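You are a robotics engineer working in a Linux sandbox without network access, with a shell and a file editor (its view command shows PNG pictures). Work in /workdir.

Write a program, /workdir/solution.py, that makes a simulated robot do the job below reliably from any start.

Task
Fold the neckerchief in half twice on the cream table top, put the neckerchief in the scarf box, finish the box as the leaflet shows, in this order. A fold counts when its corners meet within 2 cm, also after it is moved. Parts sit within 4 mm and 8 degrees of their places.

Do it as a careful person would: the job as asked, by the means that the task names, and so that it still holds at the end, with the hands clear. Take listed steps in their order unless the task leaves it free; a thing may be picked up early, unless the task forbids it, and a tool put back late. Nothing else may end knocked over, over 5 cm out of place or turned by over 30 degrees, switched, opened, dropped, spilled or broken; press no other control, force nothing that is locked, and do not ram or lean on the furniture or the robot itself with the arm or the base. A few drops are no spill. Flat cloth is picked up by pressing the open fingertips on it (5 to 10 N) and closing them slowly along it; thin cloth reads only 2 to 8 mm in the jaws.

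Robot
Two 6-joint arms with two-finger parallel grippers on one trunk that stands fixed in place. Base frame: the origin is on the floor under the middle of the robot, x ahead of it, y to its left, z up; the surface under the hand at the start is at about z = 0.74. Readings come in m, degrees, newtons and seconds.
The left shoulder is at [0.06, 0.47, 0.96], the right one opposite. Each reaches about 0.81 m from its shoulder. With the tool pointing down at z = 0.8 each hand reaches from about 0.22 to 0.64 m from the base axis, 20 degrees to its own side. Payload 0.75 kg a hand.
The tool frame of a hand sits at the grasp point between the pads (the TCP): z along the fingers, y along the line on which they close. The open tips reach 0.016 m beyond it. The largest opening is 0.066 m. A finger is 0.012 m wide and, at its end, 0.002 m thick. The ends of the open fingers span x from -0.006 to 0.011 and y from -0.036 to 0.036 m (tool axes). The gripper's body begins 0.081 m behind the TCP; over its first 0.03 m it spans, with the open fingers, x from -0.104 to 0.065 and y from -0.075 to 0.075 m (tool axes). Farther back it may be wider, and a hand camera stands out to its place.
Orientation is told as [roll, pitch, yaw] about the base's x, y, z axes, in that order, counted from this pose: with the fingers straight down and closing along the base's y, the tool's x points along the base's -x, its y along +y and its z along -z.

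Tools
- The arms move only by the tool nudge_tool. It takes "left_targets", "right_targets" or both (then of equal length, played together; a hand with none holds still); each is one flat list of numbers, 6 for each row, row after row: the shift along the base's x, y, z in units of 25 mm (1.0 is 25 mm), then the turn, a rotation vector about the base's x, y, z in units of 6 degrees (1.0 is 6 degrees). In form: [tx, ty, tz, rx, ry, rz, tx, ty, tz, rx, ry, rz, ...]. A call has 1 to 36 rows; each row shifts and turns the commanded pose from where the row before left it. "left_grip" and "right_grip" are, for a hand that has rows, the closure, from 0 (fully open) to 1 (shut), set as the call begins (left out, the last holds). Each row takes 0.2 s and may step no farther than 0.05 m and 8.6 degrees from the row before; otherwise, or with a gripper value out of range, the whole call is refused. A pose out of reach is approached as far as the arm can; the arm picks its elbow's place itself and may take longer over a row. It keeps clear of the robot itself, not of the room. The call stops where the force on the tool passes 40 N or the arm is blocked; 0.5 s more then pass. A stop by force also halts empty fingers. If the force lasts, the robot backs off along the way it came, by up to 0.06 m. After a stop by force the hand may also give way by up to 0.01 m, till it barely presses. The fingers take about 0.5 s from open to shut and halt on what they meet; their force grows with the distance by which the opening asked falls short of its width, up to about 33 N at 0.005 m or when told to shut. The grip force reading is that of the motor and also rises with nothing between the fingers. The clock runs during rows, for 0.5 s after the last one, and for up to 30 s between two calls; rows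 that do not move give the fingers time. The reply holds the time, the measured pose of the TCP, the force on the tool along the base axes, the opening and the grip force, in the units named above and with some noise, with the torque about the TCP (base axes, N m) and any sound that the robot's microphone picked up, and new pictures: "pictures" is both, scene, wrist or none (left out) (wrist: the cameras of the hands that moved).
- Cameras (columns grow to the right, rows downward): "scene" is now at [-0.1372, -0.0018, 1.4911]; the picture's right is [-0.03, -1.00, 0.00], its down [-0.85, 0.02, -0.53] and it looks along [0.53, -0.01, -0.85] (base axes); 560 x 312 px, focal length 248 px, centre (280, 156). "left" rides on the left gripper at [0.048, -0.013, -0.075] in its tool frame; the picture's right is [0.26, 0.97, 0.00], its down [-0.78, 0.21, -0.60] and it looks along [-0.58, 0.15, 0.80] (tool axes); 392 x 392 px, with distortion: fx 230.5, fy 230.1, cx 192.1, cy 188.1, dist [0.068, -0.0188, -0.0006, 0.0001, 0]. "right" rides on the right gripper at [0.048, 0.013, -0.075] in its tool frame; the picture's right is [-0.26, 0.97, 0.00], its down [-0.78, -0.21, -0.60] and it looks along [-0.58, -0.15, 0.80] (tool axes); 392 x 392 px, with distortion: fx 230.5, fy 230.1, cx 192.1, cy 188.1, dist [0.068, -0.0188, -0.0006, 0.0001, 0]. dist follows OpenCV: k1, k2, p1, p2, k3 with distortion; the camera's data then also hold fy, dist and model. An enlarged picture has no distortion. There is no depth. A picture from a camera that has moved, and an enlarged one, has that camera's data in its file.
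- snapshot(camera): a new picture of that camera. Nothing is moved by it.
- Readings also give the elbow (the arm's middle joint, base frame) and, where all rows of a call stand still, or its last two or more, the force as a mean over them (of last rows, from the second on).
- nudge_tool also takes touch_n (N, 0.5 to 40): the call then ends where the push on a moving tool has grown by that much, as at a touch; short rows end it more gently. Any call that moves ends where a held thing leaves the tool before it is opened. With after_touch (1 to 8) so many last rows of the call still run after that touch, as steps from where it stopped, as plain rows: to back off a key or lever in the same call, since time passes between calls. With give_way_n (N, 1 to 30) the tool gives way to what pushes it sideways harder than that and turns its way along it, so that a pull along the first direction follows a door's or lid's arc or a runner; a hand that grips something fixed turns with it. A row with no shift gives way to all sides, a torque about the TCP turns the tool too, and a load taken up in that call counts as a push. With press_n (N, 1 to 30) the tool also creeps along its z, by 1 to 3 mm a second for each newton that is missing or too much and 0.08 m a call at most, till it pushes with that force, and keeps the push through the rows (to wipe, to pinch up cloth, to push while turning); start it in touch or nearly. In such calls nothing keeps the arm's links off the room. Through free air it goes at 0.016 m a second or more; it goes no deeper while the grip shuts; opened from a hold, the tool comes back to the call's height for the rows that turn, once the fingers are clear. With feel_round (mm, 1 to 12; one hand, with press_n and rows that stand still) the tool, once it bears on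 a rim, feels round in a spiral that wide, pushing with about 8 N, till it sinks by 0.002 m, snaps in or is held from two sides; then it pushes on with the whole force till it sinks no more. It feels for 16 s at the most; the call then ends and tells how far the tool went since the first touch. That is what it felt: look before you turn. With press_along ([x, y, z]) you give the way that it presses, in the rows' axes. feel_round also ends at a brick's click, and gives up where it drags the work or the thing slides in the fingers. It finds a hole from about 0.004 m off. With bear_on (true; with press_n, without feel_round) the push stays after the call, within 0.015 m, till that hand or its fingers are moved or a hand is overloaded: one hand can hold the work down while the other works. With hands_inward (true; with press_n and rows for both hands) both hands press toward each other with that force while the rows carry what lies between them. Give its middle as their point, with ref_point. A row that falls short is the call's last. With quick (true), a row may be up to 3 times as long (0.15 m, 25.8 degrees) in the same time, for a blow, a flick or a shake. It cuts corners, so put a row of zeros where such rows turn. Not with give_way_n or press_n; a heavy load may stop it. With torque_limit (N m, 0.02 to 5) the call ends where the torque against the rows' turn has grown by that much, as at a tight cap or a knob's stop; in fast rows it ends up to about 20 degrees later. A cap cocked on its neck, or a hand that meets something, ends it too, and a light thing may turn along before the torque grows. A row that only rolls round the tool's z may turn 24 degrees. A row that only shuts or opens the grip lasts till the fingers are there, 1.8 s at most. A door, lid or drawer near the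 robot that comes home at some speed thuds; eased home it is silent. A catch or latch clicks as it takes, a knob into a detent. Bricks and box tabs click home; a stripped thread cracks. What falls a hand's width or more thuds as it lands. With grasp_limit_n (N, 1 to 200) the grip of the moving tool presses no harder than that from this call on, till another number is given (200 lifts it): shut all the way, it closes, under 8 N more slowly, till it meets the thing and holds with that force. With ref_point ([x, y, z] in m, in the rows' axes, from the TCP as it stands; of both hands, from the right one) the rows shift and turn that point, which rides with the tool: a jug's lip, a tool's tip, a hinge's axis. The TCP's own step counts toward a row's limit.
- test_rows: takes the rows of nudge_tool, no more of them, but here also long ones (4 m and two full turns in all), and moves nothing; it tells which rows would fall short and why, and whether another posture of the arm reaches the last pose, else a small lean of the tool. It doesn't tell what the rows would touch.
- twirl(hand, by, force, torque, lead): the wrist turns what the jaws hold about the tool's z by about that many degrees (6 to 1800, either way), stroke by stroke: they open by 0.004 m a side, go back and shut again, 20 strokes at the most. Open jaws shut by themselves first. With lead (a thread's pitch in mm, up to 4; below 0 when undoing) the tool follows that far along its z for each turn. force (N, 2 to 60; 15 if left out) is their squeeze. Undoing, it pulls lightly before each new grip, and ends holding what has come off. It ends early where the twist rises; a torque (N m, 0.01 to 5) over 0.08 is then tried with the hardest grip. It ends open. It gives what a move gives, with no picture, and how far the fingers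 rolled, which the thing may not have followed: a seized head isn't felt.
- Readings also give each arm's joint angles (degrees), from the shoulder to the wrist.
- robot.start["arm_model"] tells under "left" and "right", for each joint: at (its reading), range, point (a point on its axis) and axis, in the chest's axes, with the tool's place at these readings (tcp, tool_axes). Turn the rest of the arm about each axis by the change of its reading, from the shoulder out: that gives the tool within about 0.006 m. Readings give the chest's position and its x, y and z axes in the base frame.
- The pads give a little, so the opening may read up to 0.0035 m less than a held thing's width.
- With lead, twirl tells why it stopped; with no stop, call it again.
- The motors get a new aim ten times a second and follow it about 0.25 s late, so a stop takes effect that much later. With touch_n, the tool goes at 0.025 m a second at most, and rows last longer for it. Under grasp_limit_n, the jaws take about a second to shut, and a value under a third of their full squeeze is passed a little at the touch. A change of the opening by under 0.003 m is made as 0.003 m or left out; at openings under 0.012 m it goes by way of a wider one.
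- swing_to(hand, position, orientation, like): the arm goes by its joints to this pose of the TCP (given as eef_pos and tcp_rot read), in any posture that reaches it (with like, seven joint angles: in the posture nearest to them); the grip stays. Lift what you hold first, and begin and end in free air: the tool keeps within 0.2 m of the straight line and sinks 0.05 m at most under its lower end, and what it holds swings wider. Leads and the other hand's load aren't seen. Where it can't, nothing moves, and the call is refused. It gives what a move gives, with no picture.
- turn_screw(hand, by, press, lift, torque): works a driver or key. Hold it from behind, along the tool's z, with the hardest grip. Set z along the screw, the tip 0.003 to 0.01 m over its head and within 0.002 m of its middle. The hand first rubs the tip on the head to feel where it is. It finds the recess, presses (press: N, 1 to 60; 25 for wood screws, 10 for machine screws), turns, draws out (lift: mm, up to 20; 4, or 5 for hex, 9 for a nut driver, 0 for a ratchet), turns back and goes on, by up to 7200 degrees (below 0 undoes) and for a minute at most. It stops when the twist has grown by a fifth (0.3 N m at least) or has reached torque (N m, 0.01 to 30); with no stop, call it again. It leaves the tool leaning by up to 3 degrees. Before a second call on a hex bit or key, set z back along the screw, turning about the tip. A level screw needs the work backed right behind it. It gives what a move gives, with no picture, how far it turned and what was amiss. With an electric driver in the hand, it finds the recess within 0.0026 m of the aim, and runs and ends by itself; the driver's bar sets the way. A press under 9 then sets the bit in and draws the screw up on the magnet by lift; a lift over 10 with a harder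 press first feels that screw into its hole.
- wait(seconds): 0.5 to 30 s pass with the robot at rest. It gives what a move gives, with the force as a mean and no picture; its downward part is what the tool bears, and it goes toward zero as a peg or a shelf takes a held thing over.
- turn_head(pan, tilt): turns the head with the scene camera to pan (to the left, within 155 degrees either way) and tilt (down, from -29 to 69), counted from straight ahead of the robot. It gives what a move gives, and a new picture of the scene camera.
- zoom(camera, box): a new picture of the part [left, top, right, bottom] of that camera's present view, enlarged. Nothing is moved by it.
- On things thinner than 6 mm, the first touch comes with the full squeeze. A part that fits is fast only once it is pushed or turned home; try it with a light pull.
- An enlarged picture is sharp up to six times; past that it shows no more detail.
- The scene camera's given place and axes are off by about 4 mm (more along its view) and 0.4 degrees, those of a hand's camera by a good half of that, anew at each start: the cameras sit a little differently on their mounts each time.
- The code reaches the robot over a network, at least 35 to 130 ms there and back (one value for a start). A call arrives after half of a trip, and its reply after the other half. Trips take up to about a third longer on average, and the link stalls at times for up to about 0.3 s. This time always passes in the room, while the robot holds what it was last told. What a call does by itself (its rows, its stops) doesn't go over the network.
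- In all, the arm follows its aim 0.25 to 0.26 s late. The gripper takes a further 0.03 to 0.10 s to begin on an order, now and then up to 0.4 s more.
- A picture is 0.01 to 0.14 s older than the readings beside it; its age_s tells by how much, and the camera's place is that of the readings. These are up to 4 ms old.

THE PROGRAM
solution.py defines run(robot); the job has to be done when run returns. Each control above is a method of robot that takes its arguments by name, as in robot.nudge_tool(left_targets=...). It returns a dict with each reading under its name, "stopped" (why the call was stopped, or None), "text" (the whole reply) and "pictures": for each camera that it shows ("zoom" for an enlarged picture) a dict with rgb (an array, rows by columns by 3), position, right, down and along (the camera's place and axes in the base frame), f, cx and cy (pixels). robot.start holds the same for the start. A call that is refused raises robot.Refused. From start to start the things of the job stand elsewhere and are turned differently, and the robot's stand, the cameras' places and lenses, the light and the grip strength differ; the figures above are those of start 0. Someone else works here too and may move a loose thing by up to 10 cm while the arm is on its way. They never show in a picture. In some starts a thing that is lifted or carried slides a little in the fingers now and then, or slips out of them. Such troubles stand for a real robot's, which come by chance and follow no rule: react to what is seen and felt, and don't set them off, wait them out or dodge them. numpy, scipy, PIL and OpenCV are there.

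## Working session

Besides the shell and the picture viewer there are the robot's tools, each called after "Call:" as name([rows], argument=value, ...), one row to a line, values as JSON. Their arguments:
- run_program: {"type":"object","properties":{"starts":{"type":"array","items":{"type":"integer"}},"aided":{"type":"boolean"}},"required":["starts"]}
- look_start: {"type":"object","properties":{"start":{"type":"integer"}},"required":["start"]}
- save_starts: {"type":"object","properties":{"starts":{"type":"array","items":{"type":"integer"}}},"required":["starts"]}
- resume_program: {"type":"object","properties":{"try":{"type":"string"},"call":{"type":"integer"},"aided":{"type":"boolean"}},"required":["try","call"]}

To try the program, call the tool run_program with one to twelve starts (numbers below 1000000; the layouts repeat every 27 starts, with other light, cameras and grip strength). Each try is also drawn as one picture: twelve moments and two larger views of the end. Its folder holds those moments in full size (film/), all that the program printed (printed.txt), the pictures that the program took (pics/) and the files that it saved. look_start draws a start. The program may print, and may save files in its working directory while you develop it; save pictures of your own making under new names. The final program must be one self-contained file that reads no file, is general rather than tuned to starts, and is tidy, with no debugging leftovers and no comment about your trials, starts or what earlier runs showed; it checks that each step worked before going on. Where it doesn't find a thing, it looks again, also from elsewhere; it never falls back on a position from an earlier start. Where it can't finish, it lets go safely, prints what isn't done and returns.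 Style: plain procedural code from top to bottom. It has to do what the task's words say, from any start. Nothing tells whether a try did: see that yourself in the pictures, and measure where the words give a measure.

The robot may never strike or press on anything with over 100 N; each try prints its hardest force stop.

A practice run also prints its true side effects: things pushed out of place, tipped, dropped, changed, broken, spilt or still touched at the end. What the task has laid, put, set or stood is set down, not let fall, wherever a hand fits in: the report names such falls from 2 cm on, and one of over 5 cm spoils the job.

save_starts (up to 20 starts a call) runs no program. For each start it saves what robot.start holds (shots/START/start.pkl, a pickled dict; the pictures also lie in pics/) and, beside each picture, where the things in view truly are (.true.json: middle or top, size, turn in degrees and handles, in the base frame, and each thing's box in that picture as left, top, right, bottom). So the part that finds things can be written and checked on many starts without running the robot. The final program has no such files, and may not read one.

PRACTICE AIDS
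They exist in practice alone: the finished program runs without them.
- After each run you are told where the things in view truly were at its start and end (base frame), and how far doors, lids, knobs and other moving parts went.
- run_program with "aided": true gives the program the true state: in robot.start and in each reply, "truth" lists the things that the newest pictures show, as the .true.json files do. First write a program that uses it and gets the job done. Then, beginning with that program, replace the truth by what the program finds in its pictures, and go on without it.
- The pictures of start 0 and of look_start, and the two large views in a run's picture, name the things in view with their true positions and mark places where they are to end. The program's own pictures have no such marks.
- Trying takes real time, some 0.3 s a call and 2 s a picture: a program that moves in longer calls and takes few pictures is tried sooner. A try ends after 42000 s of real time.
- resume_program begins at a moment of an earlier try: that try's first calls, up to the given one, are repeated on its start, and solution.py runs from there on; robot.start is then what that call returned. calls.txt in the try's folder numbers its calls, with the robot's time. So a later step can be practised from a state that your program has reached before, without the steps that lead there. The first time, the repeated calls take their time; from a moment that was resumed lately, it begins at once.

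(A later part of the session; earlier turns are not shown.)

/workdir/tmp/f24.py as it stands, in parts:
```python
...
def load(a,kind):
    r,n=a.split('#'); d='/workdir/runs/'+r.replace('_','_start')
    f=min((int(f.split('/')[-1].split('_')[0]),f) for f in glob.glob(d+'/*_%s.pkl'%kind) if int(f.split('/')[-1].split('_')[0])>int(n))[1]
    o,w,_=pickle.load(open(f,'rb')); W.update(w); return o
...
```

View /workdir/runs/131_start1020/film.png

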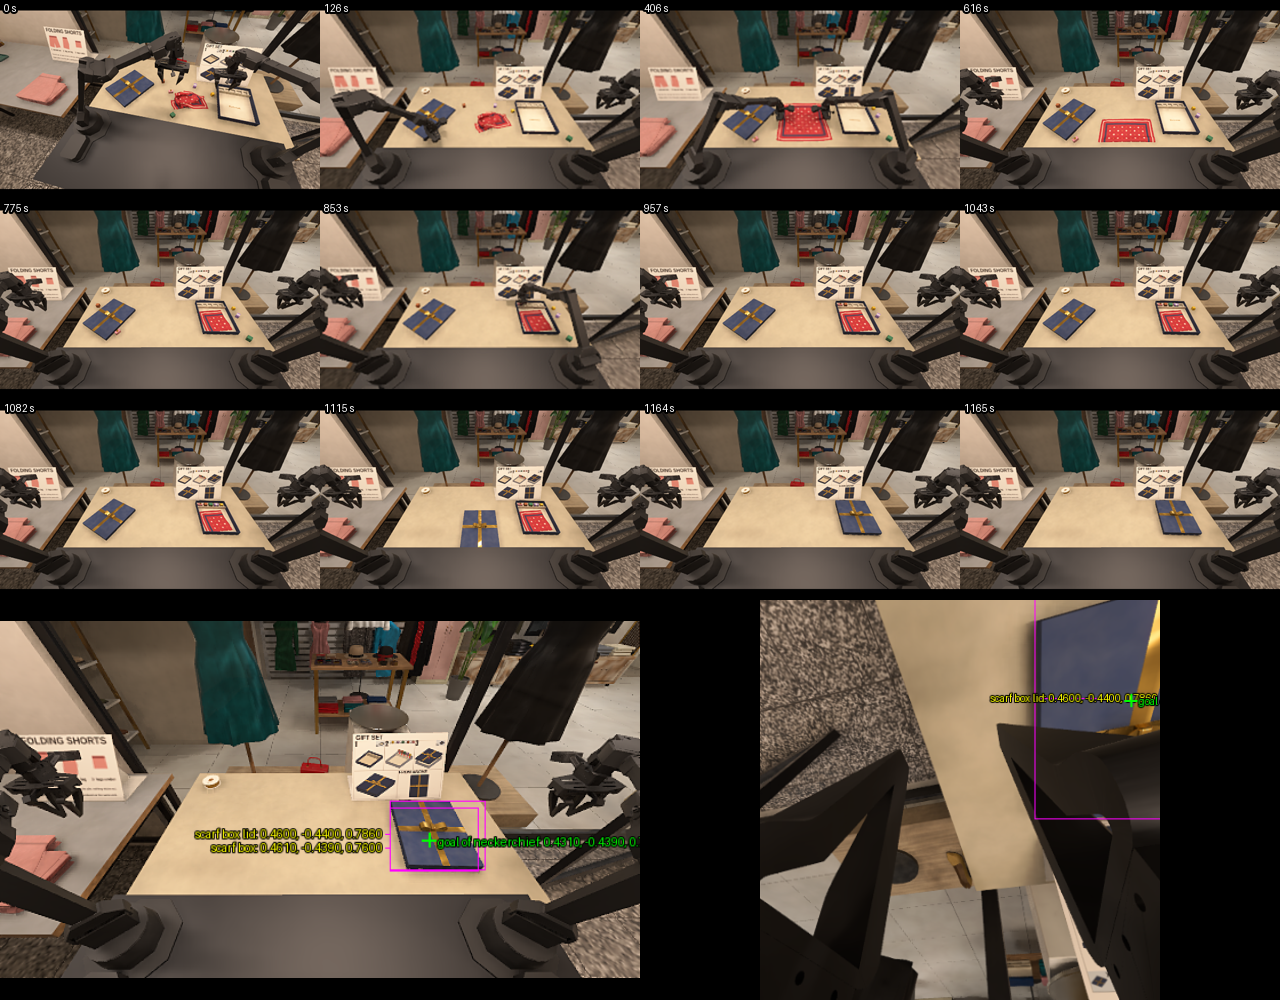

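```bash
cd /workdir; sed -n 694,706p solution.py; cat runs/131_start1005/pics/888_zoom.json | tr -d ' \n' | cut -c1-400; echo; cat > tmp/v131b.py <<'EOF'
import glob,json,numpy as np,cv2
B={1000:(.388,-.388),1002:(.388,-.387),1005:(.385,-.487),1007:(.388,-.389),1009:(.385,-.386),1012:(.393,-.387),1014:(.385,-.338),1016:(.384,-.388),1019:(.386,-.292),1020:(.463,-.437),1024:(.384,-.385)}
def proj(j,P):
    d=P-np.array(j['position']); z=d@np.array(j['along'])
    return np.stack([d@np.array(j['right'])/z*j['f']+j['cx'],d@np.array(j['down'])/z*j['f']+j['cy']],-1)-.5
def plan(f,j,lo,hi,z,cell):
    x,y=np.meshgrid(np.arange(hi[0],lo[0],-cell),np.arange(hi[1],lo[1],-cell),indexing='ij'); p=proj(j,np.stack([x,y,x*0+z],-1)).astype(np.float32)
    return cv2.remap(cv2.imread(f),p[...,0],p[...,1],cv2.INTER_CUBIC)
ims=[];cor=[]
for s,b in B.items():
    b=np.array(b); found=[]
    for f in sorted(glob.glob('/workdir/runs/131_start%d/pics/*_zoom.json'%s),key=lambda f:-int(f.split('/')[-1].split('_')[0]))[:260]:
        j=json.load(open(f)); p=proj(j,np.array([[b[0]+dx,b[1]+dy,.75] for dx in(-.13,.15) for dy in(-.125,.125)]))
        if (p<0).any() or (p>[560,312]).any(): continue
        a=plan(f[:-4]+'png',j,b-[.1,.06],b+[.04,.06],.748,.004).astype(float)
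        if (a[...,2]>1.8*a[...,1]).mean()>.4: found.append((f[:-4]+'png',j))
    f,j=found[0]; a=plan(f,j,b-[.17,.14],b+[.17,.14],.765,.0011)[:305,:250].copy(); cv2.putText(a,str(s),(100,298),0,.5,(0,0,0),2); ims.append(a)
    if s in(1005,1020):
        f,j=max(found,key=lambda e:e[1]['f']); a=plan(f,j,b+[.01,.045],b+[.11,.145],.748,.0004)[:250,:250].copy()
        cv2.line(a,(10,240),(60,240),(255,255,255),2); cv2.putText(a,'20 mm  %d'%s,(65,244),0,.45,(255,255,255),1); cor.append(a)
ims+=[ims[0]*0]
cv2.imwrite('/workdir/tmp/a.png',np.vstack([np.hstack(ims[:6]),np.hstack(ims[6:])])); cv2.imwrite('/workdir/tmp/b.png',cv2.resize(np.hstack(cor),None,fx=2,fy=2))
EOF
python3 tmp/v131b.py
```

```text
# In the leaflet's order: the body's size, its redness and blueness, the hues (directions in the plane of these
# two) that it shows in light and shade, and its pocket's place across the box.
GIFTS = {
    "scent bottle": ((0.0385, 0.0205, 0.024), (0.36, 0.19), (-5, 48), 0.0905),
    "cedar block": ((0.0265, 0.0265, 0.031), (0.44, -0.27), (-52, -15), 0.0428),
    "ring case": ((0.0295, 0.0295, 0.030), (-0.50, -0.14), (160, 245), -0.0010),
    "guest soap": ((0.036, 0.026, 0.028), (0.15, 0.50), (45, 95), -0.0490),
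    "lip balm": ((0.023, 0.023, 0.029), (0.17, -1.10), (-92, -66), -0.0945),
}
SEAMS = {"ring case": 0.0185, "lip balm": 0.0185}
POCKET_ROW, POCKET_TOP, POCKET_FLOOR = 0.123, 0.016, 0.004
ROUNDING = 0.002                            # radius of the gifts' edges
COMPASS = np.array([heading(angle) for angle in range(0, 360, 10)])
{"position":[-0.1241,-0.0,1.5094],"right":[-0.0004,-1.0,0.0],"down":[-0.6963,0.0003,-0.7178],"along":[0.7178,-0.0003,-0.6963],"f":742.9,"cx":-163.5,"cy":-24.1,"age_s":0.024}
```

View /workdir/tmp/a.png

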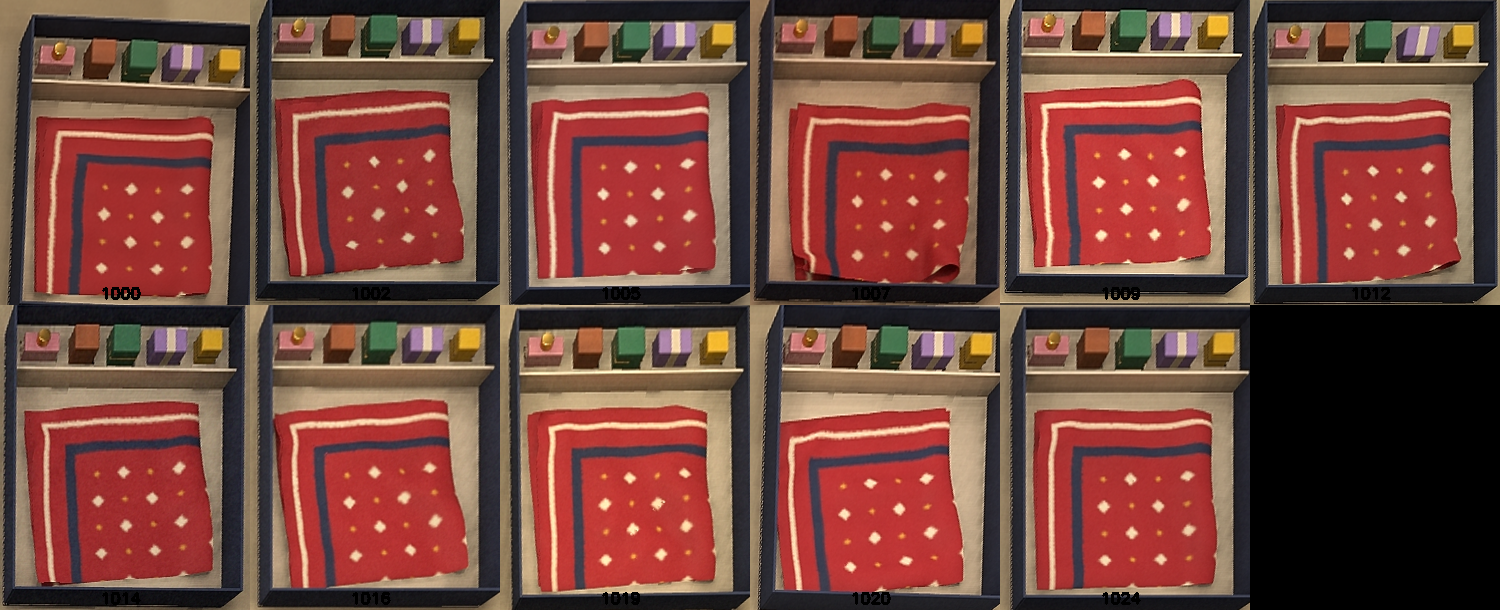

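View /workdir/tmp/b.png

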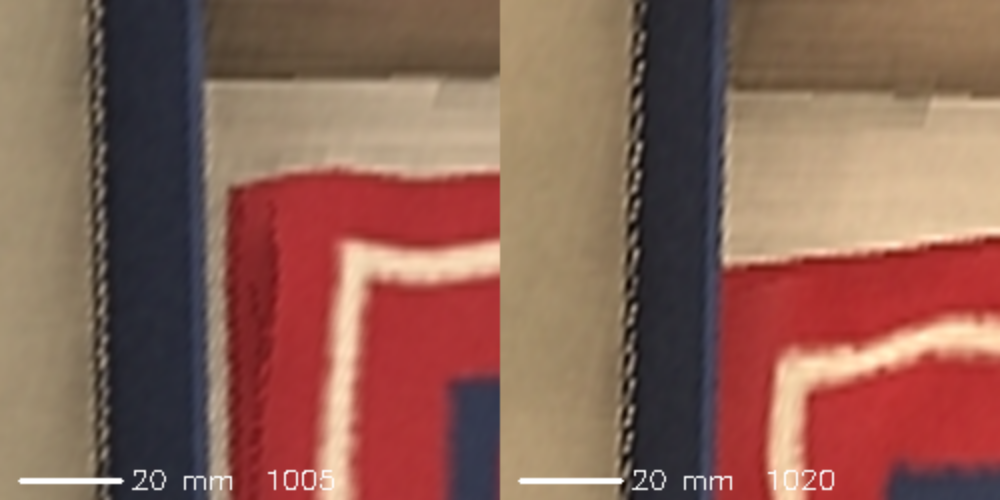

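```bash
cd /workdir; sed -n 1252,1345p solution.py; cat > tmp/v131c.py <<'EOF'
exec(open('/workdir/tmp/v131b.py').read().split('ims=[]')[0])
def pics(s,kind): return sorted(glob.glob('/workdir/runs/131_start%d/pics/*_%s.json'%(s,kind)),key=lambda f:-int(f.split('/')[-1].split('_')[0]))
b=np.array([.516,-.436]); ims=[]
for f in pics(1012,'zoom')[:140]:
    j=json.load(open(f)); p=proj(j,np.array([[b[0]+dx,b[1]+dy,.765] for dx in(-.03,.03) for dy in(-.04,.04)]))
    if (p<0).any() or (p>[560,312]).any() or j['f']<1100: continue
    a=plan(f[:-4]+'png',j,b-[.055,.075],b+[.045,.075],.772,.0003)[:330,:500].copy(); cv2.putText(a,f.split('/')[-1],(5,15),0,.5,(0,255,255),1); ims.append(a)
print(len(ims)); ims=(ims+[ims[0]*0]*6)[:6]
cv2.imwrite('/workdir/tmp/a.png',np.vstack([np.hstack(ims[:3]),np.hstack(ims[3:])]))
# 1020: the last views of the square on the table, and the hand's views over the box
out=[]
for f in pics(1020,'right'):
    j=json.load(open(f)); c=np.array([.52,-.335,.748]); p=proj(j,c); d=c-np.array(j['position'])
    if d@np.array(j['along'])>0 and (p>25).all() and (p<367).all() and np.linalg.norm(d)<.3:
        a=plan(f[:-4]+'png',j,c[:2]-.06,c[:2]+.06,.748,.0004)[:300,:300].copy(); r=a.astype(float)
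        if (r[...,2]>1.8*r[...,1]+10).mean()>.08: cv2.putText(a,f.split('/')[-1],(5,15),0,.5,(0,255,255),1); cv2.line(a,(10,290),(60,290),(255,255,255),2); out.append(a)
print(len(out)); out=(out[::max(len(out)//8,1)]+[np.zeros((300,300,3),np.uint8)]*8)[:8]
cv2.imwrite('/workdir/tmp/b.png',np.vstack([np.hstack(out[:4]),np.hstack(out[4:])]))
EOF
python3 tmp/v131c.py
```

```text
def press_down(name):
    """Pushes with shut fingertips on a gift that stands too high in its pocket."""
    top = GIFTS[name][0][2] + POCKET_FLOOR + 0.009 * (name == "scent bottle")
    goal = tool_pose(above(pocket_place(name), top), W["box"][2])
    over_all("right", shifted(goal, UP * 0.05), grips={"right": 0.004})
    for room in (0.033, 0.024, 0.016):
        glide({"right": [shifted(goal, UP * room)]}, step=0.01, rest=1)
    sink("right", shifted(goal, -0.003 * UP), 3, PUSH)
    back_off("right", 0.06)


def off_seat(view, name):
    """How far from down in its pocket the head camera shows a gift; one that stands too high seems to lie farther off."""
    length, width, high = GIFTS[name][0]
    pocket, sunk, least = pocket_place(name), POCKET_TOP - 0.002, np.inf
    for _, xy, pixels in gift_patches(view, name)[:2]:
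        if dist(xy, pocket[:2]) < 0.04:
            place, miss = fit_gift(view, (length, width, high + POCKET_FLOOR - sunk), xy, pixels, sunk)
            least = min(least, dist(place[:2], pocket[:2]) + 0.003 * (miss > 1.3))
    return least


def close_to(x, y, weight=5):
    """A price that grows with the distance from a place."""
    return lambda xy: weight * dist(xy, (x + ahead(), y))


def pull_out(name):
    """Takes a gift that is wedged askew in its pocket back to the table. The closing jaws right it."""
    gift = {"name": name, "size": GIFTS[name][0], "place": pocket_place(name), "height": POCKET_FLOOR + 0.002, "lying": False, "wedged": True}
    survey()
    move_gift("right", gift, close_to(0.42, W["box"][1] + 0.22))


def forward_gift(name):
    """Takes a gift one step nearer to its pocket: onto its foot, to where the right hand reaches it upright, or in."""
    survey()
    gift = locate_gift(name) or search_gift(name)
    if gift is None:
        return
    if gift["height"] == 0 and gift["lying"]:
        way = plan_righting(gift)
        if way is not None:
            return stand_up(gift, *way)
    elif gift["height"] == 0:
        grip, cost = plan_grip("right", gift, pocket_turns(name), [0], [0.017])
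        if cost < 2.0:
            return seat_gift(gift, grip)
    costs = {hand: any_grip(hand, gift)[1] for hand in HANDS}
    for hand in HANDS[::-1] if costs["right"] < max(3.0, costs["left"]) else HANDS:
        if gift["lying"] and move_gift(hand, gift, close_to(0.36, W["box"][1] + 0.3), plan_righting):
            return
        if move_gift(hand, gift, close_to(0.42, W["box"][1] + 0.22) if hand == "right" else close_to(0.33, -0.02, 15)):
            return


def pack_gifts():
    """Puts the gifts into their pockets in the leaflet's order, till all of them are seen there."""
    steps, loose = {name: [forward_gift] for name in GIFTS}, list(GIFTS)
    for _ in range(60):
        try:
            park(*HANDS)
            box = locate_carton("box")[0]
            W["box"] = W["box"] if box is None else box
            view = look_at([above(pocket_place(name), 0.025) for name in GIFTS], 0.035)
            offs = {name: off_seat(view, name) for name in GIFTS}
            loose = [name for name in GIFTS if offs[name] > 0.003]
            name = next((name for name in loose if len(steps[name]) < 15), None)
            if name is None:
                break
            if_wedged = {forward_gift: press_down, press_down: pull_out, pull_out: forward_gift}[steps[name][-1]]
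            steps[name].append(if_wedged if offs[name] < 0.012 else forward_gift)
            steps[name][-1](name)
        except Exception as trouble:
            free_the_hands(trouble)
    if loose:
        raise Trouble("not in its pocket: " + ", ".join(loose))


# ---------------------------------------------------------------- the lid

RIBBON, KNOT = 0.025, 0.027                 # widths; the knot's is along the lid's long side
LID_HOME = BOX_HIGH + 0.002 - LID_HIGH      # height of the lid's rim when it sits on the box


def lid_marks(eye):
    """Points on the edges of the lid's navy fields that show well from `eye`, and points just inside these."""
    length, width, _ = SHAPES["lid"][0]
    marks = [(x, RIBBON / 2, 0, 1) for x in np.arange(0.03, length - 0.01, 0.008)]
    marks += [(RIBBON / 2, y, 1, 0) for y in np.arange(0.08, width - 0.005, 0.006)]
    marks += [(x, width, 0, -1) for x in np.arange(0.025, length - 0.01, 0.012)]
    marks += [(length, y, -1, 0) for y in np.arange(0.025, width - 0.01, 0.012)]
11
0
```

View /workdir/tmp/a.png

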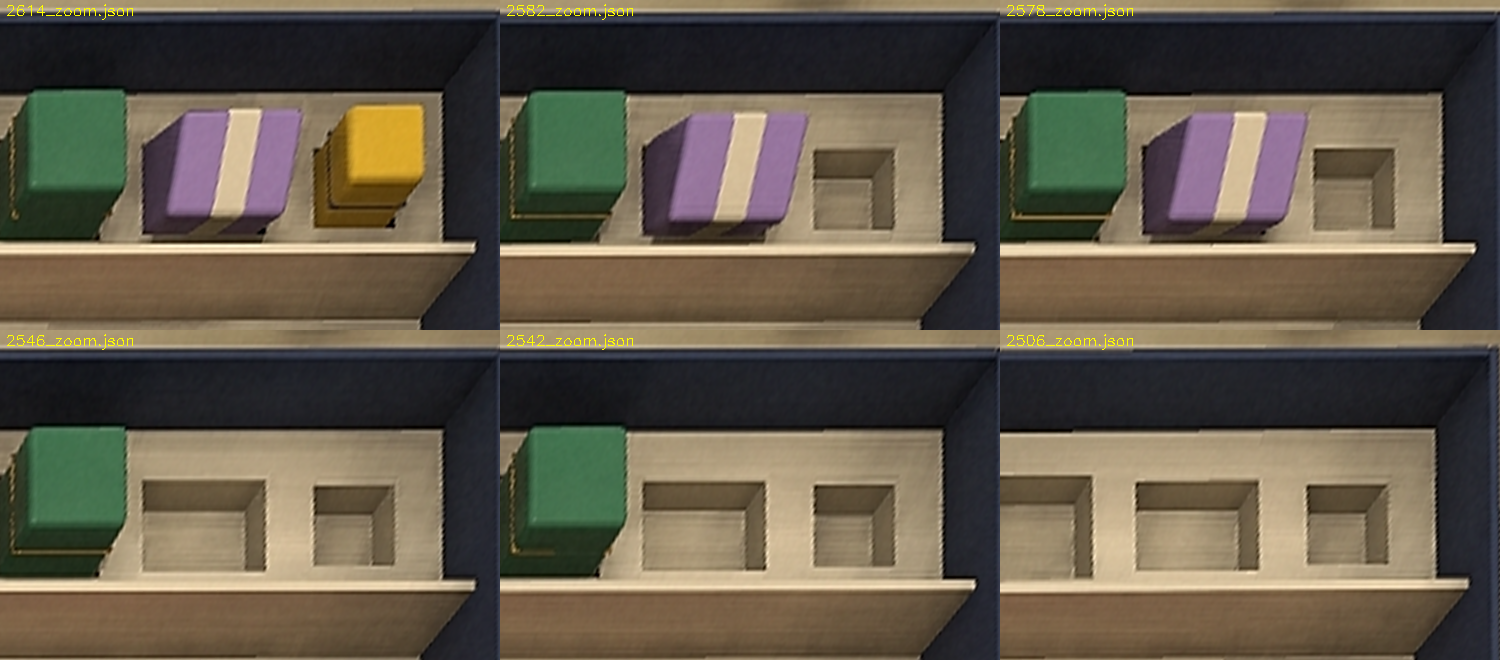

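View /workdir/tmp/b.png

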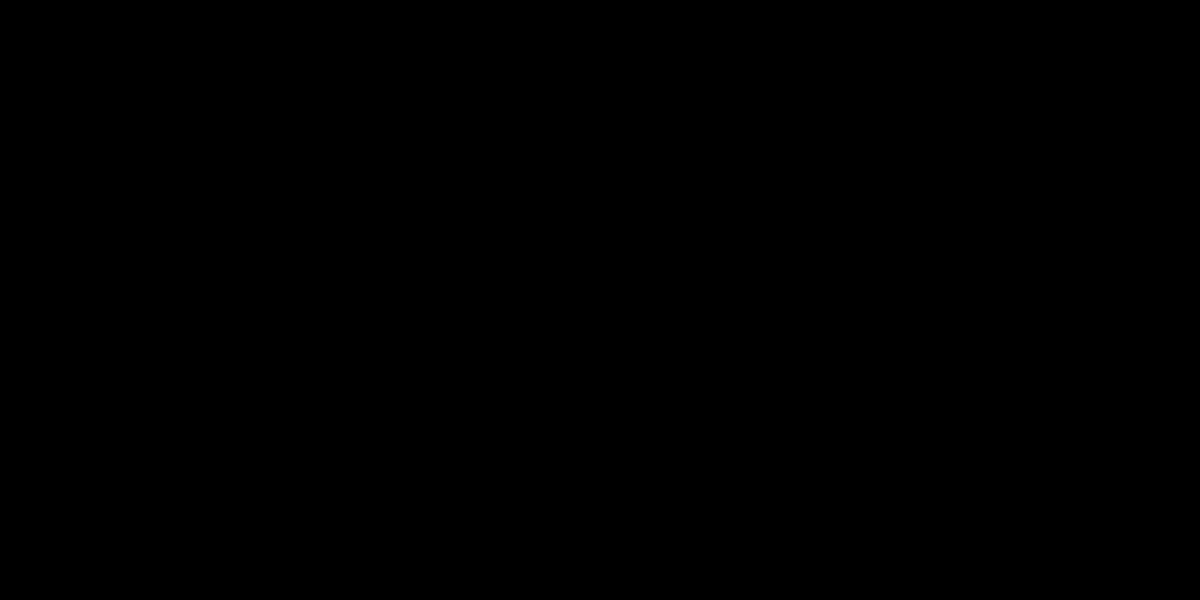

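```bash
cd /workdir; ls; ls dev; wc -l solution.py dev/p*.py; ls runs | tail -15; nproc; uptime
```

```text
dev
pics
runs
shots
solution.py
start0
tmp
arm.py
base0.py
build.py
ed.py
final.py
m_all.py
m_cal.py
m_g.py
m_look.py
m_none.py
m_t.py
m_t_once.py.txt
m_u.py
m_v.py
m_x.py
m_y.py
mock.py
off.py
p1_core.py
p2_calib.py
p3_see.py
p4_gifts.py
p5_lid.py
p6_print.py
p7_cloth.py
p7b_fold.py
p7c_job.py
p8_dev.py
vis.py
x_util.py
  2734 solution.py
   471 dev/p1_core.py
   219 dev/p2_calib.py
   175 dev/p3_see.py
   487 dev/p4_gifts.py
   194 dev/p5_lid.py
   201 dev/p6_print.py
   458 dev/p7_cloth.py
   379 dev/p7b_fold.py
   240 dev/p7c_job.py
   101 dev/p8_dev.py
  5659 total
129_start153
129_start154
130_start124
131_start1000
131_start1002
131_start1005
131_start1007
131_start1009
131_start1012
131_start1014
131_start1016
131_start1019
131_start1020
131_start1021
131_start1024
2
 01:39:50 up 1 day,  4:29,  0 users,  load average: 0.27, 0.13, 0.04
```

```bash
cd /workdir; cat dev/p4_gifts.py
```

```text
# ---------------------------------------------------------------- room for the hands

PLATE = [-0.325, 0.0, 0.0, 0.5, 1.0, 0.11]  # blocks: x, y, yaw, half length, half width, height


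def carton_blocks(name):
    length, width, _ = SHAPES[name][0]
    if name == "box":
        return np.array([[*W["box"], length, width, BOX_HIGH]])
    return np.array([[*W["lid"], length, width, LID_HIGH], [*W["lid"], 0.04, 0.07, 0.052]])


def box_parts():
    """The box's four walls and the insert with the pockets."""
    length, width, _ = SHAPES["box"][0]
    parts = [(x, 0, 0.002, width, BOX_HIGH) for x in (-length, length)] + [(0, y, length, 0.002, BOX_HIGH) for y in (-width, width)]
    parts += [(POCKET_ROW, 0, 0.029, width, POCKET_TOP - 0.003)]
    return np.array([[*apply(flat_frame(W["box"]), [x, y, 0])[:2], W["box"][2], *rest] for x, y, *rest in parts])


def blocks_but(*skipped):
    """All that stands in the way, but for the named things."""
    blocks = [[PLATE]] + [carton_blocks(name) for name in SHAPES if name not in skipped]
    blocks += [[[*xy, 0, 0.017, 0.017, 0.035]] for name, xy in W["gifts"].items() if name not in skipped]
    blocks += [[[*xy, 0, 0.01, 0.01, 0.05]] for xy in W["cloth"] if "cloth" not in skipped]
    return np.vstack(blocks)


def clearance(points, blocks):
    """The least distance from the points to the blocks; below zero inside one."""
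    d = np.asarray(points)[:, None] - np.c_[blocks[:, :2], W["table"] + blocks[:, 5]]
    c, s = heading(blocks[:, 2])
    out = np.stack([abs(d[..., 0] * c + d[..., 1] * s) - blocks[:, 3],
                    abs(d[..., 1] * c - d[..., 0] * s) - blocks[:, 4], d[..., 2]], -1)
    return float((np.linalg.norm(np.maximum(out, 0), axis=-1) + np.minimum(out.max(-1), 0)).min())


def gripper_points(T, width):
    fingers = [[x, side * (width / 2 + 0.002 + 0.3 * back), TIP - back] for back in (0, 0.012, 0.025, 0.045, 0.07)
               for side in (-1, 1) for x in (-0.006 - 0.1 * back, 0.008 + 0.1 * back)]
    body = [[x, y, -0.081] for x, y in ((0.02, -0.075), (0.02, 0.075), (-0.02, -0.075), (-0.02, 0.075),
                                        (0.06, -0.02), (0.06, 0.02), (0.03, 0.0))]
    return apply(T, fingers + body + [[-0.104, -0.03, -0.105], [-0.104, 0.03, -0.105]])


def lift(hands, by, **options):
    return glide({hand: [shifted(pose(hand), UP * by)] for hand in hands}, step=0.015, **options)


def back_off(hand, by):
    """Draws the fingers back along their own line."""
    glide({hand: [shifted(pose(hand), -by * pose(hand)[:3, 2])]}, step=0.015)


def sink(hand, goal, stalls, force=14):
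    """Lowers the hand in short steps straight over its goal, till it is there, has stalled so often in a row, or presses so hard.

    Steps that never go back up keep the joints' friction, and with it the hand's place, steady.
    """
    lags = []
    for _ in range(45):
        if pose(hand)[2, 3] < goal[2, 3] or len(lags) == stalls or W["reply"][hand + "_ft_force"][2] > force:
            break
        aim = between(pose(hand), goal, 0.6)
        aim[2, 3] = pose(hand)[2, 3] - 0.003
        glide({hand: [aim]}, rest=1)
        lag = pose(hand)[2, 3] - aim[2, 3]
        lags = lags + [lag] if lag > 0.0017 else []
        note("  sink", (pose(hand) - goal)[:3, 3] * 1000, W["reply"][hand + "_ft_force"])
    if lags:
        nudge({hand: [[0, 0, sum(lags), 0, 0, 0]]})


def release(hand, by=0.016):
    still([hand], 3, {hand: min(opening(hand) + by, JAWS)})
    back_off(hand, 0.06)


def set_down(hand, goal):
    """Lowers what the hand holds till it stands, with the tool at about this pose, and lets go."""
    for room in (0.02, 0.012, 0.005):
        if pose(hand)[2, 3] > goal[2, 3] + room + 0.002:
            glide({hand: [shifted(goal, UP * room)]}, step=0.008, rest=1)
    sink(hand, shifted(goal, -0.006 * UP), 2)
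    note("set down", (pose(hand) - goal)[:3, 3] * 1000)
    release(hand)


def unload():
    """Sets down, straight under the hands, a gift or the lid that they still hold."""
    for hand in HANDS:
        if opening(hand) > 0.015 and W["reply"][hand + "_gripper_force"] > 5:
            sink(hand, shifted(pose(hand), UP * (W["table"] + 0.008 - tips(hand)[2])), 3)
            release(hand)


def over_all(hand, goal, **options):
    """Takes the empty hand to a pose by a way that passes over everything on the table."""
    for T in (pose(hand), goal):
        short = W["table"] + 0.11 - apply(T, [0, 0, TIP])[2]
        high = shifted(T, UP * short)
        if short > 0.01 and reaches(hand, high):
            swing({hand: high}, step=0.035)
    swing({hand: goal}, step=0.03, **options)


# ---------------------------------------------------------------- the gifts

GIFT_SQUEEZE = 15
PUSH = 25                                   # the most that a gift is pushed into its pocket with


def grip_pose(gift, grip):
    """The tool's pose on a gift; grip: the yaw from the gift's own, the lean, and the height over the gift's foot."""
    yaw, lean, height = grip
    point = apply(flat_frame(gift["place"], gift["height"]), [0.003 * gift["lying"], 0, height + 0.00014 * abs(lean)])
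    return tool_pose(point, gift["place"][2] + yaw, lean, depth=TIP - 0.003)


def grip_width(gift, grip):
    return gift["size"][0 if round(grip[0] / 90) % 2 else 1]


def pose_cost(hand, T, width, blocks, room, margin=3.0):
    """How awkward a pose over the table is; None if the hand cannot take it and come to it along its fingers."""
    poses, points = (T, shifted(T, -0.06 * T[:3, 2]), shifted(T, UP * (0.025 + 0.005 * margin))), gripper_points(T, width)
    if points[:, 2].min() < W["table"] or not all(reaches(hand, near, margin=margin) for near in poses):
        return None
    return 0.4 * abs(solve_arm(hand, T, margin=margin)[5]) + 300 * max(room - clearance(points, blocks), 0)


def plan_grip(hand, gift, turns, leans, heights, margin=3.0):
    """The best grip among these turns, leans and heights, with its cost; the grip is None if there is none."""
    place, best = gift["place"], (None, np.inf)
    blocks = np.vstack([blocks_but(gift["name"], "box", *["cloth"] * (gift["height"] > 0)), box_parts()])
    for yaw in turns:
        for height in heights:
            for lean in leans:
                grip = yaw, lean if abs(wrap(place[2] + yaw - outward(hand, place))) < 90 else -lean, height
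                cost = pose_cost(hand, grip_pose(gift, grip), grip_width(gift, grip) + 0.02, blocks, 0.006, margin)
                if cost is not None:
                    best = min(best, (grip, cost + lean / 20 + abs(wrap(yaw, 90)) / 10 + 20 * (height - heights[0])), key=lambda choice: choice[1])
                    break
    return best


def pocket_turns(name):
    """The yaws, from a gift's own, of the grips with which the fingers have room at its pocket."""
    length, width, _ = GIFTS[name][0]
    return (0, 90, 180, 270) if length == width else (0, 180) if name == "scent bottle" else (90, 270)


def any_grip(hand, gift):
    if gift.get("wedged"):
        return plan_grip(hand, gift, (0, 180) if gift["name"] == "scent bottle" else (90, 270), [0], [0.017])
    grip, cost = plan_grip(hand, gift, range(0, 360, 15), range(0, 61, 6), (0.01, 0.017) if gift["height"] else (0.01,))
    if grip is None:                        # it may stand at the very end of the reach
        grip, cost = plan_grip(hand, gift, range(0, 360, 15), (48, 51, 45, 54, 57), (0.01, 0.016), 0.0)
    return grip, cost


def holds_width(hand, width):
    return width - 0.005 < opening(hand) < width + 0.003


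def place_from_close(hand, gift):
    """A gift's place in the picture of the hand that is over it; None if it is not where it was."""
    size, place, view = gift["size"], gift["place"], hand_view(hand)
    fits = [fit_gift(view, size, place[:2], pixels, gift["height"]) for _, xy, pixels in gift_patches(view, gift["name"])[:3]
            if dist(xy, place[:2]) < 0.02 + 2 * gift["height"]]
    seen, miss = min(fits, key=lambda fit: fit[1], default=(place, np.inf))
    turned = wrap(seen[2] - place[2], 90 if abs(size[0] - size[1]) < 0.002 else 180)
    note("close", gift["name"], (seen - place) * [1000, 1000, 0], turned, miss)
    if miss > (2.5 if gift["height"] else 1.4):
        return None
    place = np.r_[seen[:2], place[2] + turned]
    if abs(turned) > 20 or dist(place[:2], gift["place"][:2]) > 0.015:
        W["seen close"] = {**gift, "place": place}
        return None
    return place


def take_gift(hand, gift, grip):
    """Looks at the gift from close by and grips it. Gives the gift's frame in the tool's, or None."""
    size, width, T = gift["size"], grip_width(gift, grip), grip_pose(gift, grip)
    over_all(hand, shifted(T, -0.06 * T[:3, 2]), grips={hand: JAWS}, rest=2, pictures="wrist")
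    place = gift["place"].copy() if gift.get("wedged") else place_from_close(hand, gift)
    if place is None:
        return None
    T = grip_pose({**gift, "place": place}, grip)
    near = shifted(T, -0.03 * T[:3, 2])
    glide({hand: [near]}, step=0.015, rest=1, grips={hand: width + 0.02 + 0.0004 * abs(wrap(grip[0], 90))})
    settle({hand: near})
    glide({hand: [T]}, step=0.01, rest=1)
    if gap(pose(hand), T)[0] < 0.009:
        settle({hand: T}, 0.0015)
    note("at grip", (pose(hand) - T)[:3, 3] * 1000)
    still([hand], 5, {hand: 0}, grasp_limit_n=GIFT_SQUEEZE)
    note("gripped", opening(hand), W["reply"][hand + "_gripper_force"], (pose(hand) - T)[:3, 3] * 1000)
    if opening(hand) < min(size) - 0.006:
        release(hand, width + 0.02)
        return None
    if holds_width(hand, width):                  # the jaws have turned it square to themselves, and centred it
        place[2] += wrap(grip[0], 90)
    held = np.linalg.inv(pose(hand)) @ flat_frame(place, gift["height"])
    held[1, 3] = 0.0
    return held


def low_path(hand, gift, held, now, goal):
    """Poses that carry a gift level from the frame `now` to just over its goal (x, y, yaw), no higher than need be."""
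    size, blocks = gift["size"], blocks_but(gift["name"])
    start = np.r_[now[:2, 3], bearing(now[:, 0])]
    roll = [wrap(bearing(np.cross((flat_frame(place) @ np.linalg.inv(held))[:3, 1], UP)) - outward(hand, place))
            for place in (start, goal)]
    spin = roll[1] - roll[0] + outward(hand, goal) - outward(hand, start)
    count = int(max(dist(start[:2], goal[:2]) / 0.02, abs(spin) / 7)) + 2
    places = np.linspace(start, [goal[0], goal[1], start[2] + spin], count)
    heights = []
    for place in places:
        points = np.vstack([apply(flat_frame(place), block(*size[:2], 0, 0.01)),
                            gripper_points(flat_frame(place) @ np.linalg.inv(held), size[0])])
        height = 0.014
        while height < 0.12 and clearance(points + UP * height, blocks) < 0.014:
            height += 0.005
        heights.append(height)
    heights = [max(height - 0.012 * max(abs(i - k) - 1, 0) for k, height in enumerate(heights)) for i in range(count)]
    return [flat_frame(place, height) @ np.linalg.inv(held) for place, height in zip(places, heights)]


def carry_gift(hand, gift, held, goal):
    """Carries the gift to just over its goal; False if it has left the fingers."""
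    path = low_path(hand, gift, held, pose(hand) @ held, goal)
    for poses in (path[:1], path[1:]):
        glide({hand: poses}, step=0.021, rest=1)
        if opening(hand) < min(gift["size"]) - 0.006:
            return False
        settle({hand: poses[-1]}, 0.005, 1)
    if gap(pose(hand), path[-1])[0] > 0.02:
        raise Trouble(f"the way of the {gift['name']} is blocked")
    return True


def righting(T, gift, spin):
    """Poses from the grip T on that lift a lying gift, turn its top up and hold it where it then stands."""
    middle, across = above(gift["place"], gift["size"][2] / 2), np.append(heading(gift["place"][2] + 90), 0)
    steps = [(0, 0.034), *((t, 0.034) for t in np.linspace(0.2, 1, 5)), (1, gift["size"][0] / 2)]
    return [frame(above(middle, height), turn(UP * np.radians(spin * t)) @ turn(-across * np.pi / 2 * t)) @ shifted(T, -middle)
            for t, height in steps]


def plan_righting(gift):
    """(hand, grip, spin) by which a lying gift can be stood on its foot where it is; None if there is none."""
    blocks = blocks_but(gift["name"])
    for spin in (0, 35, -35, 70, -70):
        for hand in HANDS[::-1]:
            for grip in ((0, -39, 0.009), (180, 51, 0.009), (0, -33, 0.009), (180, 57, 0.009)):
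                T = grip_pose(gift, grip)
                path = [shifted(T, -0.06 * T[:3, 2]), T, *righting(T, gift, spin)]
                path.append(shifted(path[-1], -0.06 * path[-1][:3, 2]))
                if reaches(hand, *path) and min(clearance(gripper_points(T, gift["size"][1] + 0.02), blocks) for T in path) > 0.015:
                    return hand, grip, spin
    return None


def stand_up(gift, hand, grip, spin):
    held = take_gift(hand, gift, grip)
    if held is not None:
        T = pose(hand) @ held
        *path, goal = righting(pose(hand), {**gift, "place": np.r_[T[:2, 3], bearing(T[:, 0])]}, spin)
        glide({hand: path}, step=0.012, rest=1)
        if opening(hand) > min(gift["size"]) - 0.006:
            set_down(hand, goal)


def free_spot(hand, gift, grip, price, suits):
    """The place on bare table, clear of all else, to which the hand can carry the gift at the lowest price(xy)."""
    blocks, y = blocks_but(gift["name"]), table_middle()
    spots = [(price(xy), xy) for xy in np.mgrid[0.26 + ahead():0.63:0.02, y - 0.6:y + 0.61:0.02].reshape(2, -1).T
             if 0.24 < dist(xy, shoulder(hand)[:2]) < 0.68]
    spots = [(cost + 60 * max(0.06 - room, 0), xy) for cost, xy in spots if cost < np.inf
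             for room in [clearance([above(xy, 0.0)], blocks)] if room > 0.035]
    now = flat_frame(gift["place"] + [0, 0, wrap(grip[0], 90)], gift["height"])
    held = np.linalg.inv(grip_pose(gift, grip)) @ now
    choices = []
    for cost, xy in sorted(spots, key=lambda spot: spot[0])[:40]:
        for yaw in range(0, 360, 45):
            awkward = pose_cost(hand, flat_frame([*xy, yaw]) @ np.linalg.inv(held), max(gift["size"]) + 0.016, blocks, 0.015)
            if awkward is not None:
                choices.append((cost + awkward, (*xy, yaw)))
    for _, goal in sorted(choices)[:120]:
        if suits({**gift, "place": np.array(goal), "height": 0.0}) and reaches(hand, *low_path(hand, gift, held, now, goal), margin=0.0):
            return np.array(goal)
    return None


def move_gift(hand, gift, price, suits=bool):
    """Moves a gift to a free spot of the table; False if there is no way to."""
    grip = any_grip(hand, gift)[0]
    goal = None if grip is None else free_spot(hand, gift, grip, price, suits)
    note("move", hand, gift["name"], gift["place"], grip, goal)
    if goal is None:
        return False
    held = take_gift(hand, gift, grip)
    if held is not None and carry_gift(hand, gift, held, goal):
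        set_down(hand, flat_frame(goal) @ np.linalg.inv(held))
    return True


def locate_gift(name):
    """A gift that the last survey has found, from closer by; None if it is not there."""
    xy, close = W["gifts"].get(name), W.pop("seen close", None)
    if xy is not None and close is not None and close["name"] == name and dist(close["place"][:2], xy) < 0.025:
        return close
    return None if xy is None else gift_in(look_at([above(xy, 0.015)], 0.04), name, xy, 0.035)


def search_gift(name):
    """Looks with the hands' cameras for a gift that the head camera does not show."""
    for hand, xy in (("right", W["box"][:2] + [0.12, 0.0]), ("right", W["box"][:2] + [-0.05, 0.1]), ("left", W["lid"][:2] + [0.1, 0.0]),
                     ("left", (0.45, cloth_middle()))):
        poses = (aimed_pose(hand, above(xy, 0.0), outward(hand, xy), lean, 0.34) for lean in (15, 30, 0, 45))
        T = next((T for T in poses if reaches(hand, T)), None)
        if T is not None:
            swing({hand: T}, rest=2, pictures="wrist", grips={hand: JAWS})
            gift = gift_in(hand_view(hand), name, xy, 0.3)
            park(hand)
            if gift is not None:
                return gift
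    return None


def in_cloth_zone(xy, margin=0.0):
    """Whether the cloth passes here as it is spread, folded and drawn into the box."""
    x, y = xy[0] - margin, xy[1]
    return (x < 0.74 and abs(y - cloth_middle()) < 0.29 + margin) or (x < W["box"][0] + 0.25 and W["box"][1] - 0.05 - margin < y < cloth_middle())


def clear_the_table():
    """Moves the gifts that stand where the cloth is to be spread to one side."""
    stays = []
    for _ in range(14):
        survey()
        inside = [name for name, xy in W["gifts"].items() if in_cloth_zone(xy) and stays.count(name) < 2]
        if not inside:
            return
        name = min(inside, key=lambda name: (stays.count(name), W["gifts"][name][0]))
        gift = locate_gift(name)
        hands = [] if gift is None else sorted(HANDS, key=lambda hand: any_grip(hand, gift)[1] + 1.5 * (hand == "left"))
        if not any(move_gift(hand, gift, lambda xy: np.inf if in_cloth_zone(xy, 0.03) else
                             3 * dist(xy, gift["place"][:2]) + 20 * max(dist(xy, shoulder(hand)[:2]) - 0.53, 0)) for hand in hands):
            stays.append(name)


def pocket_place(name):
    return np.r_[apply(flat_frame(W["box"]), [POCKET_ROW, GIFTS[name][3], 0])[:2], W["box"][2] + 90]


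def push_home(hand, held, goal, rim, home):
    """Sets what the hand holds over its seat, whose rim and floor are at these heights, and pushes it in."""
    def height():
        return (pose(hand) @ held)[2, 3] - W["table"]

    def seat(height):
        return flat_frame(goal, height) @ np.linalg.inv(held)

    def off(tag):  # DEV
        T = np.linalg.inv(flat_frame(goal)) @ pose(hand) @ held  # DEV
        note(tag, T[:3, 3] * 1000, np.degrees(turn_of(T[:3, :3])), W["reply"][hand + "_ft_force"], opening(hand))  # DEV
    for room in (0.022, 0.015, 0.009):
        glide({hand: [seat(min(rim + room, height() - 0.002))]}, step=0.008, rest=1)
    sink(hand, seat(rim + 0.006), 3, PUSH)
    across = np.append(heading(outward(hand, goal) + 90), 0)
    for _ in range(6):                      # the waist's friction takes up some millimetres of each correction
        aside = (seat(rim) - pose(hand))[:3, 3] @ across
        if abs(aside) > 0.0008:
            nudge({hand: [np.r_[np.clip(aside, -0.003, 0.003) * across, 0, 0, 0], np.zeros(6)]})
    off("over")
    sink(hand, seat(home - 0.003), 3, PUSH)
    off("sunk")
    if abs(height() - rim) < 0.003:
        still([hand], 5, press_n=8, feel_round=4)
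        off("felt")
        sink(hand, seat(home - 0.003), 3, PUSH)
        off("sunk")
    return height() < home + 0.006


def seat_gift(gift, grip):
    """Takes the gift with upright fingers and pushes it into its pocket; puts it back if it won't go in."""
    hand, name = "right", gift["name"]
    held = take_gift(hand, gift, grip)
    if held is not None and not holds_width(hand, grip_width(gift, grip)):
        release(hand)
    elif held is not None:
        goal = np.r_[pocket_place(name)[:2], W["box"][2] + (90 if name == "scent bottle" else 0) - grip[0]]
        if carry_gift(hand, gift, held, goal) and push_home(hand, held, goal, POCKET_TOP, POCKET_FLOOR):
            release(hand, 0.008)
        elif opening(hand) > min(gift["size"]) - 0.006 and carry_gift(hand, gift, held, gift["place"]):
            set_down(hand, flat_frame(gift["place"]) @ np.linalg.inv(held))


def press_down(name):
    """Pushes with shut fingertips on a gift that stands too high in its pocket."""
    top = GIFTS[name][0][2] + POCKET_FLOOR + 0.009 * (name == "scent bottle")
    goal = tool_pose(above(pocket_place(name), top), W["box"][2])
    over_all("right", shifted(goal, UP * 0.05), grips={"right": 0.004})
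    for room in (0.033, 0.024, 0.016):
        glide({"right": [shifted(goal, UP * room)]}, step=0.01, rest=1)
    sink("right", shifted(goal, -0.003 * UP), 3, PUSH)
    note("pressed down", name, (pose("right") - goal)[:3, 3] * 1000)
    back_off("right", 0.06)


def off_seat(view, name):
    """How far from down in its pocket the head camera shows a gift; one that stands too high seems to lie farther off."""
    length, width, high = GIFTS[name][0]
    pocket, sunk, least = pocket_place(name), POCKET_TOP - 0.002, np.inf
    for _, xy, pixels in gift_patches(view, name)[:2]:
        if dist(xy, pocket[:2]) < 0.04:
            place, miss = fit_gift(view, (length, width, high + POCKET_FLOOR - sunk), xy, pixels, sunk)
            note("seated?", name, (place - pocket) * [1000, 1000, 1], miss)
            least = min(least, dist(place[:2], pocket[:2]) + 0.003 * (miss > 1.3))
    return least


def close_to(x, y, weight=5):
    """A price that grows with the distance from a place."""
    return lambda xy: weight * dist(xy, (x + ahead(), y))


def pull_out(name):
    """Takes a gift that is wedged askew in its pocket back to the table. The closing jaws right it."""
    gift = {"name": name, "size": GIFTS[name][0], "place": pocket_place(name), "height": POCKET_FLOOR + 0.002, "lying": False, "wedged": True}
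    survey()
    move_gift("right", gift, close_to(0.42, W["box"][1] + 0.22))


def forward_gift(name):
    """Takes a gift one step nearer to its pocket: onto its foot, to where the right hand reaches it upright, or in."""
    survey()
    gift = locate_gift(name) or search_gift(name)
    if gift is None:
        return
    if gift["height"] == 0 and gift["lying"]:
        way = plan_righting(gift)
        note("righting", name, way)
        if way is not None:
            return stand_up(gift, *way)
    elif gift["height"] == 0:
        grip, cost = plan_grip("right", gift, pocket_turns(name), [0], [0.017])
        note("pack", name, gift["place"], grip, cost)
        if cost < 2.0:
            return seat_gift(gift, grip)
    costs = {hand: any_grip(hand, gift)[1] for hand in HANDS}
    for hand in HANDS[::-1] if costs["right"] < max(3.0, costs["left"]) else HANDS:
        if gift["lying"] and move_gift(hand, gift, close_to(0.36, W["box"][1] + 0.3), plan_righting):
            return
        if move_gift(hand, gift, close_to(0.42, W["box"][1] + 0.22) if hand == "right" else close_to(0.33, -0.02, 15)):
            return


def pack_gifts():
    """Puts the gifts into their pockets in the leaflet's order, till all of them are seen there."""
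    steps, loose = {name: [forward_gift] for name in GIFTS}, list(GIFTS)
    for _ in range(60):
        try:
            park(*HANDS)
            box = locate_carton("box")[0]
            W["box"] = W["box"] if box is None else box
            view = look_at([above(pocket_place(name), 0.025) for name in GIFTS], 0.035)
            offs = {name: off_seat(view, name) for name in GIFTS}
            loose = [name for name in GIFTS if offs[name] > 0.003]
            name = next((name for name in loose if len(steps[name]) < 15), None)
            if name is None:
                break
            if_wedged = {forward_gift: press_down, press_down: pull_out, pull_out: forward_gift}[steps[name][-1]]
            steps[name].append(if_wedged if offs[name] < 0.012 else forward_gift)
            note("GIFT", name, steps[name][-1].__name__)
            steps[name][-1](name)
        except Exception as trouble:
            note("TROUBLE", trouble, where())
            free_the_hands(trouble)
    if loose:
        raise Trouble("not in its pocket: " + ", ".join(loose))
```

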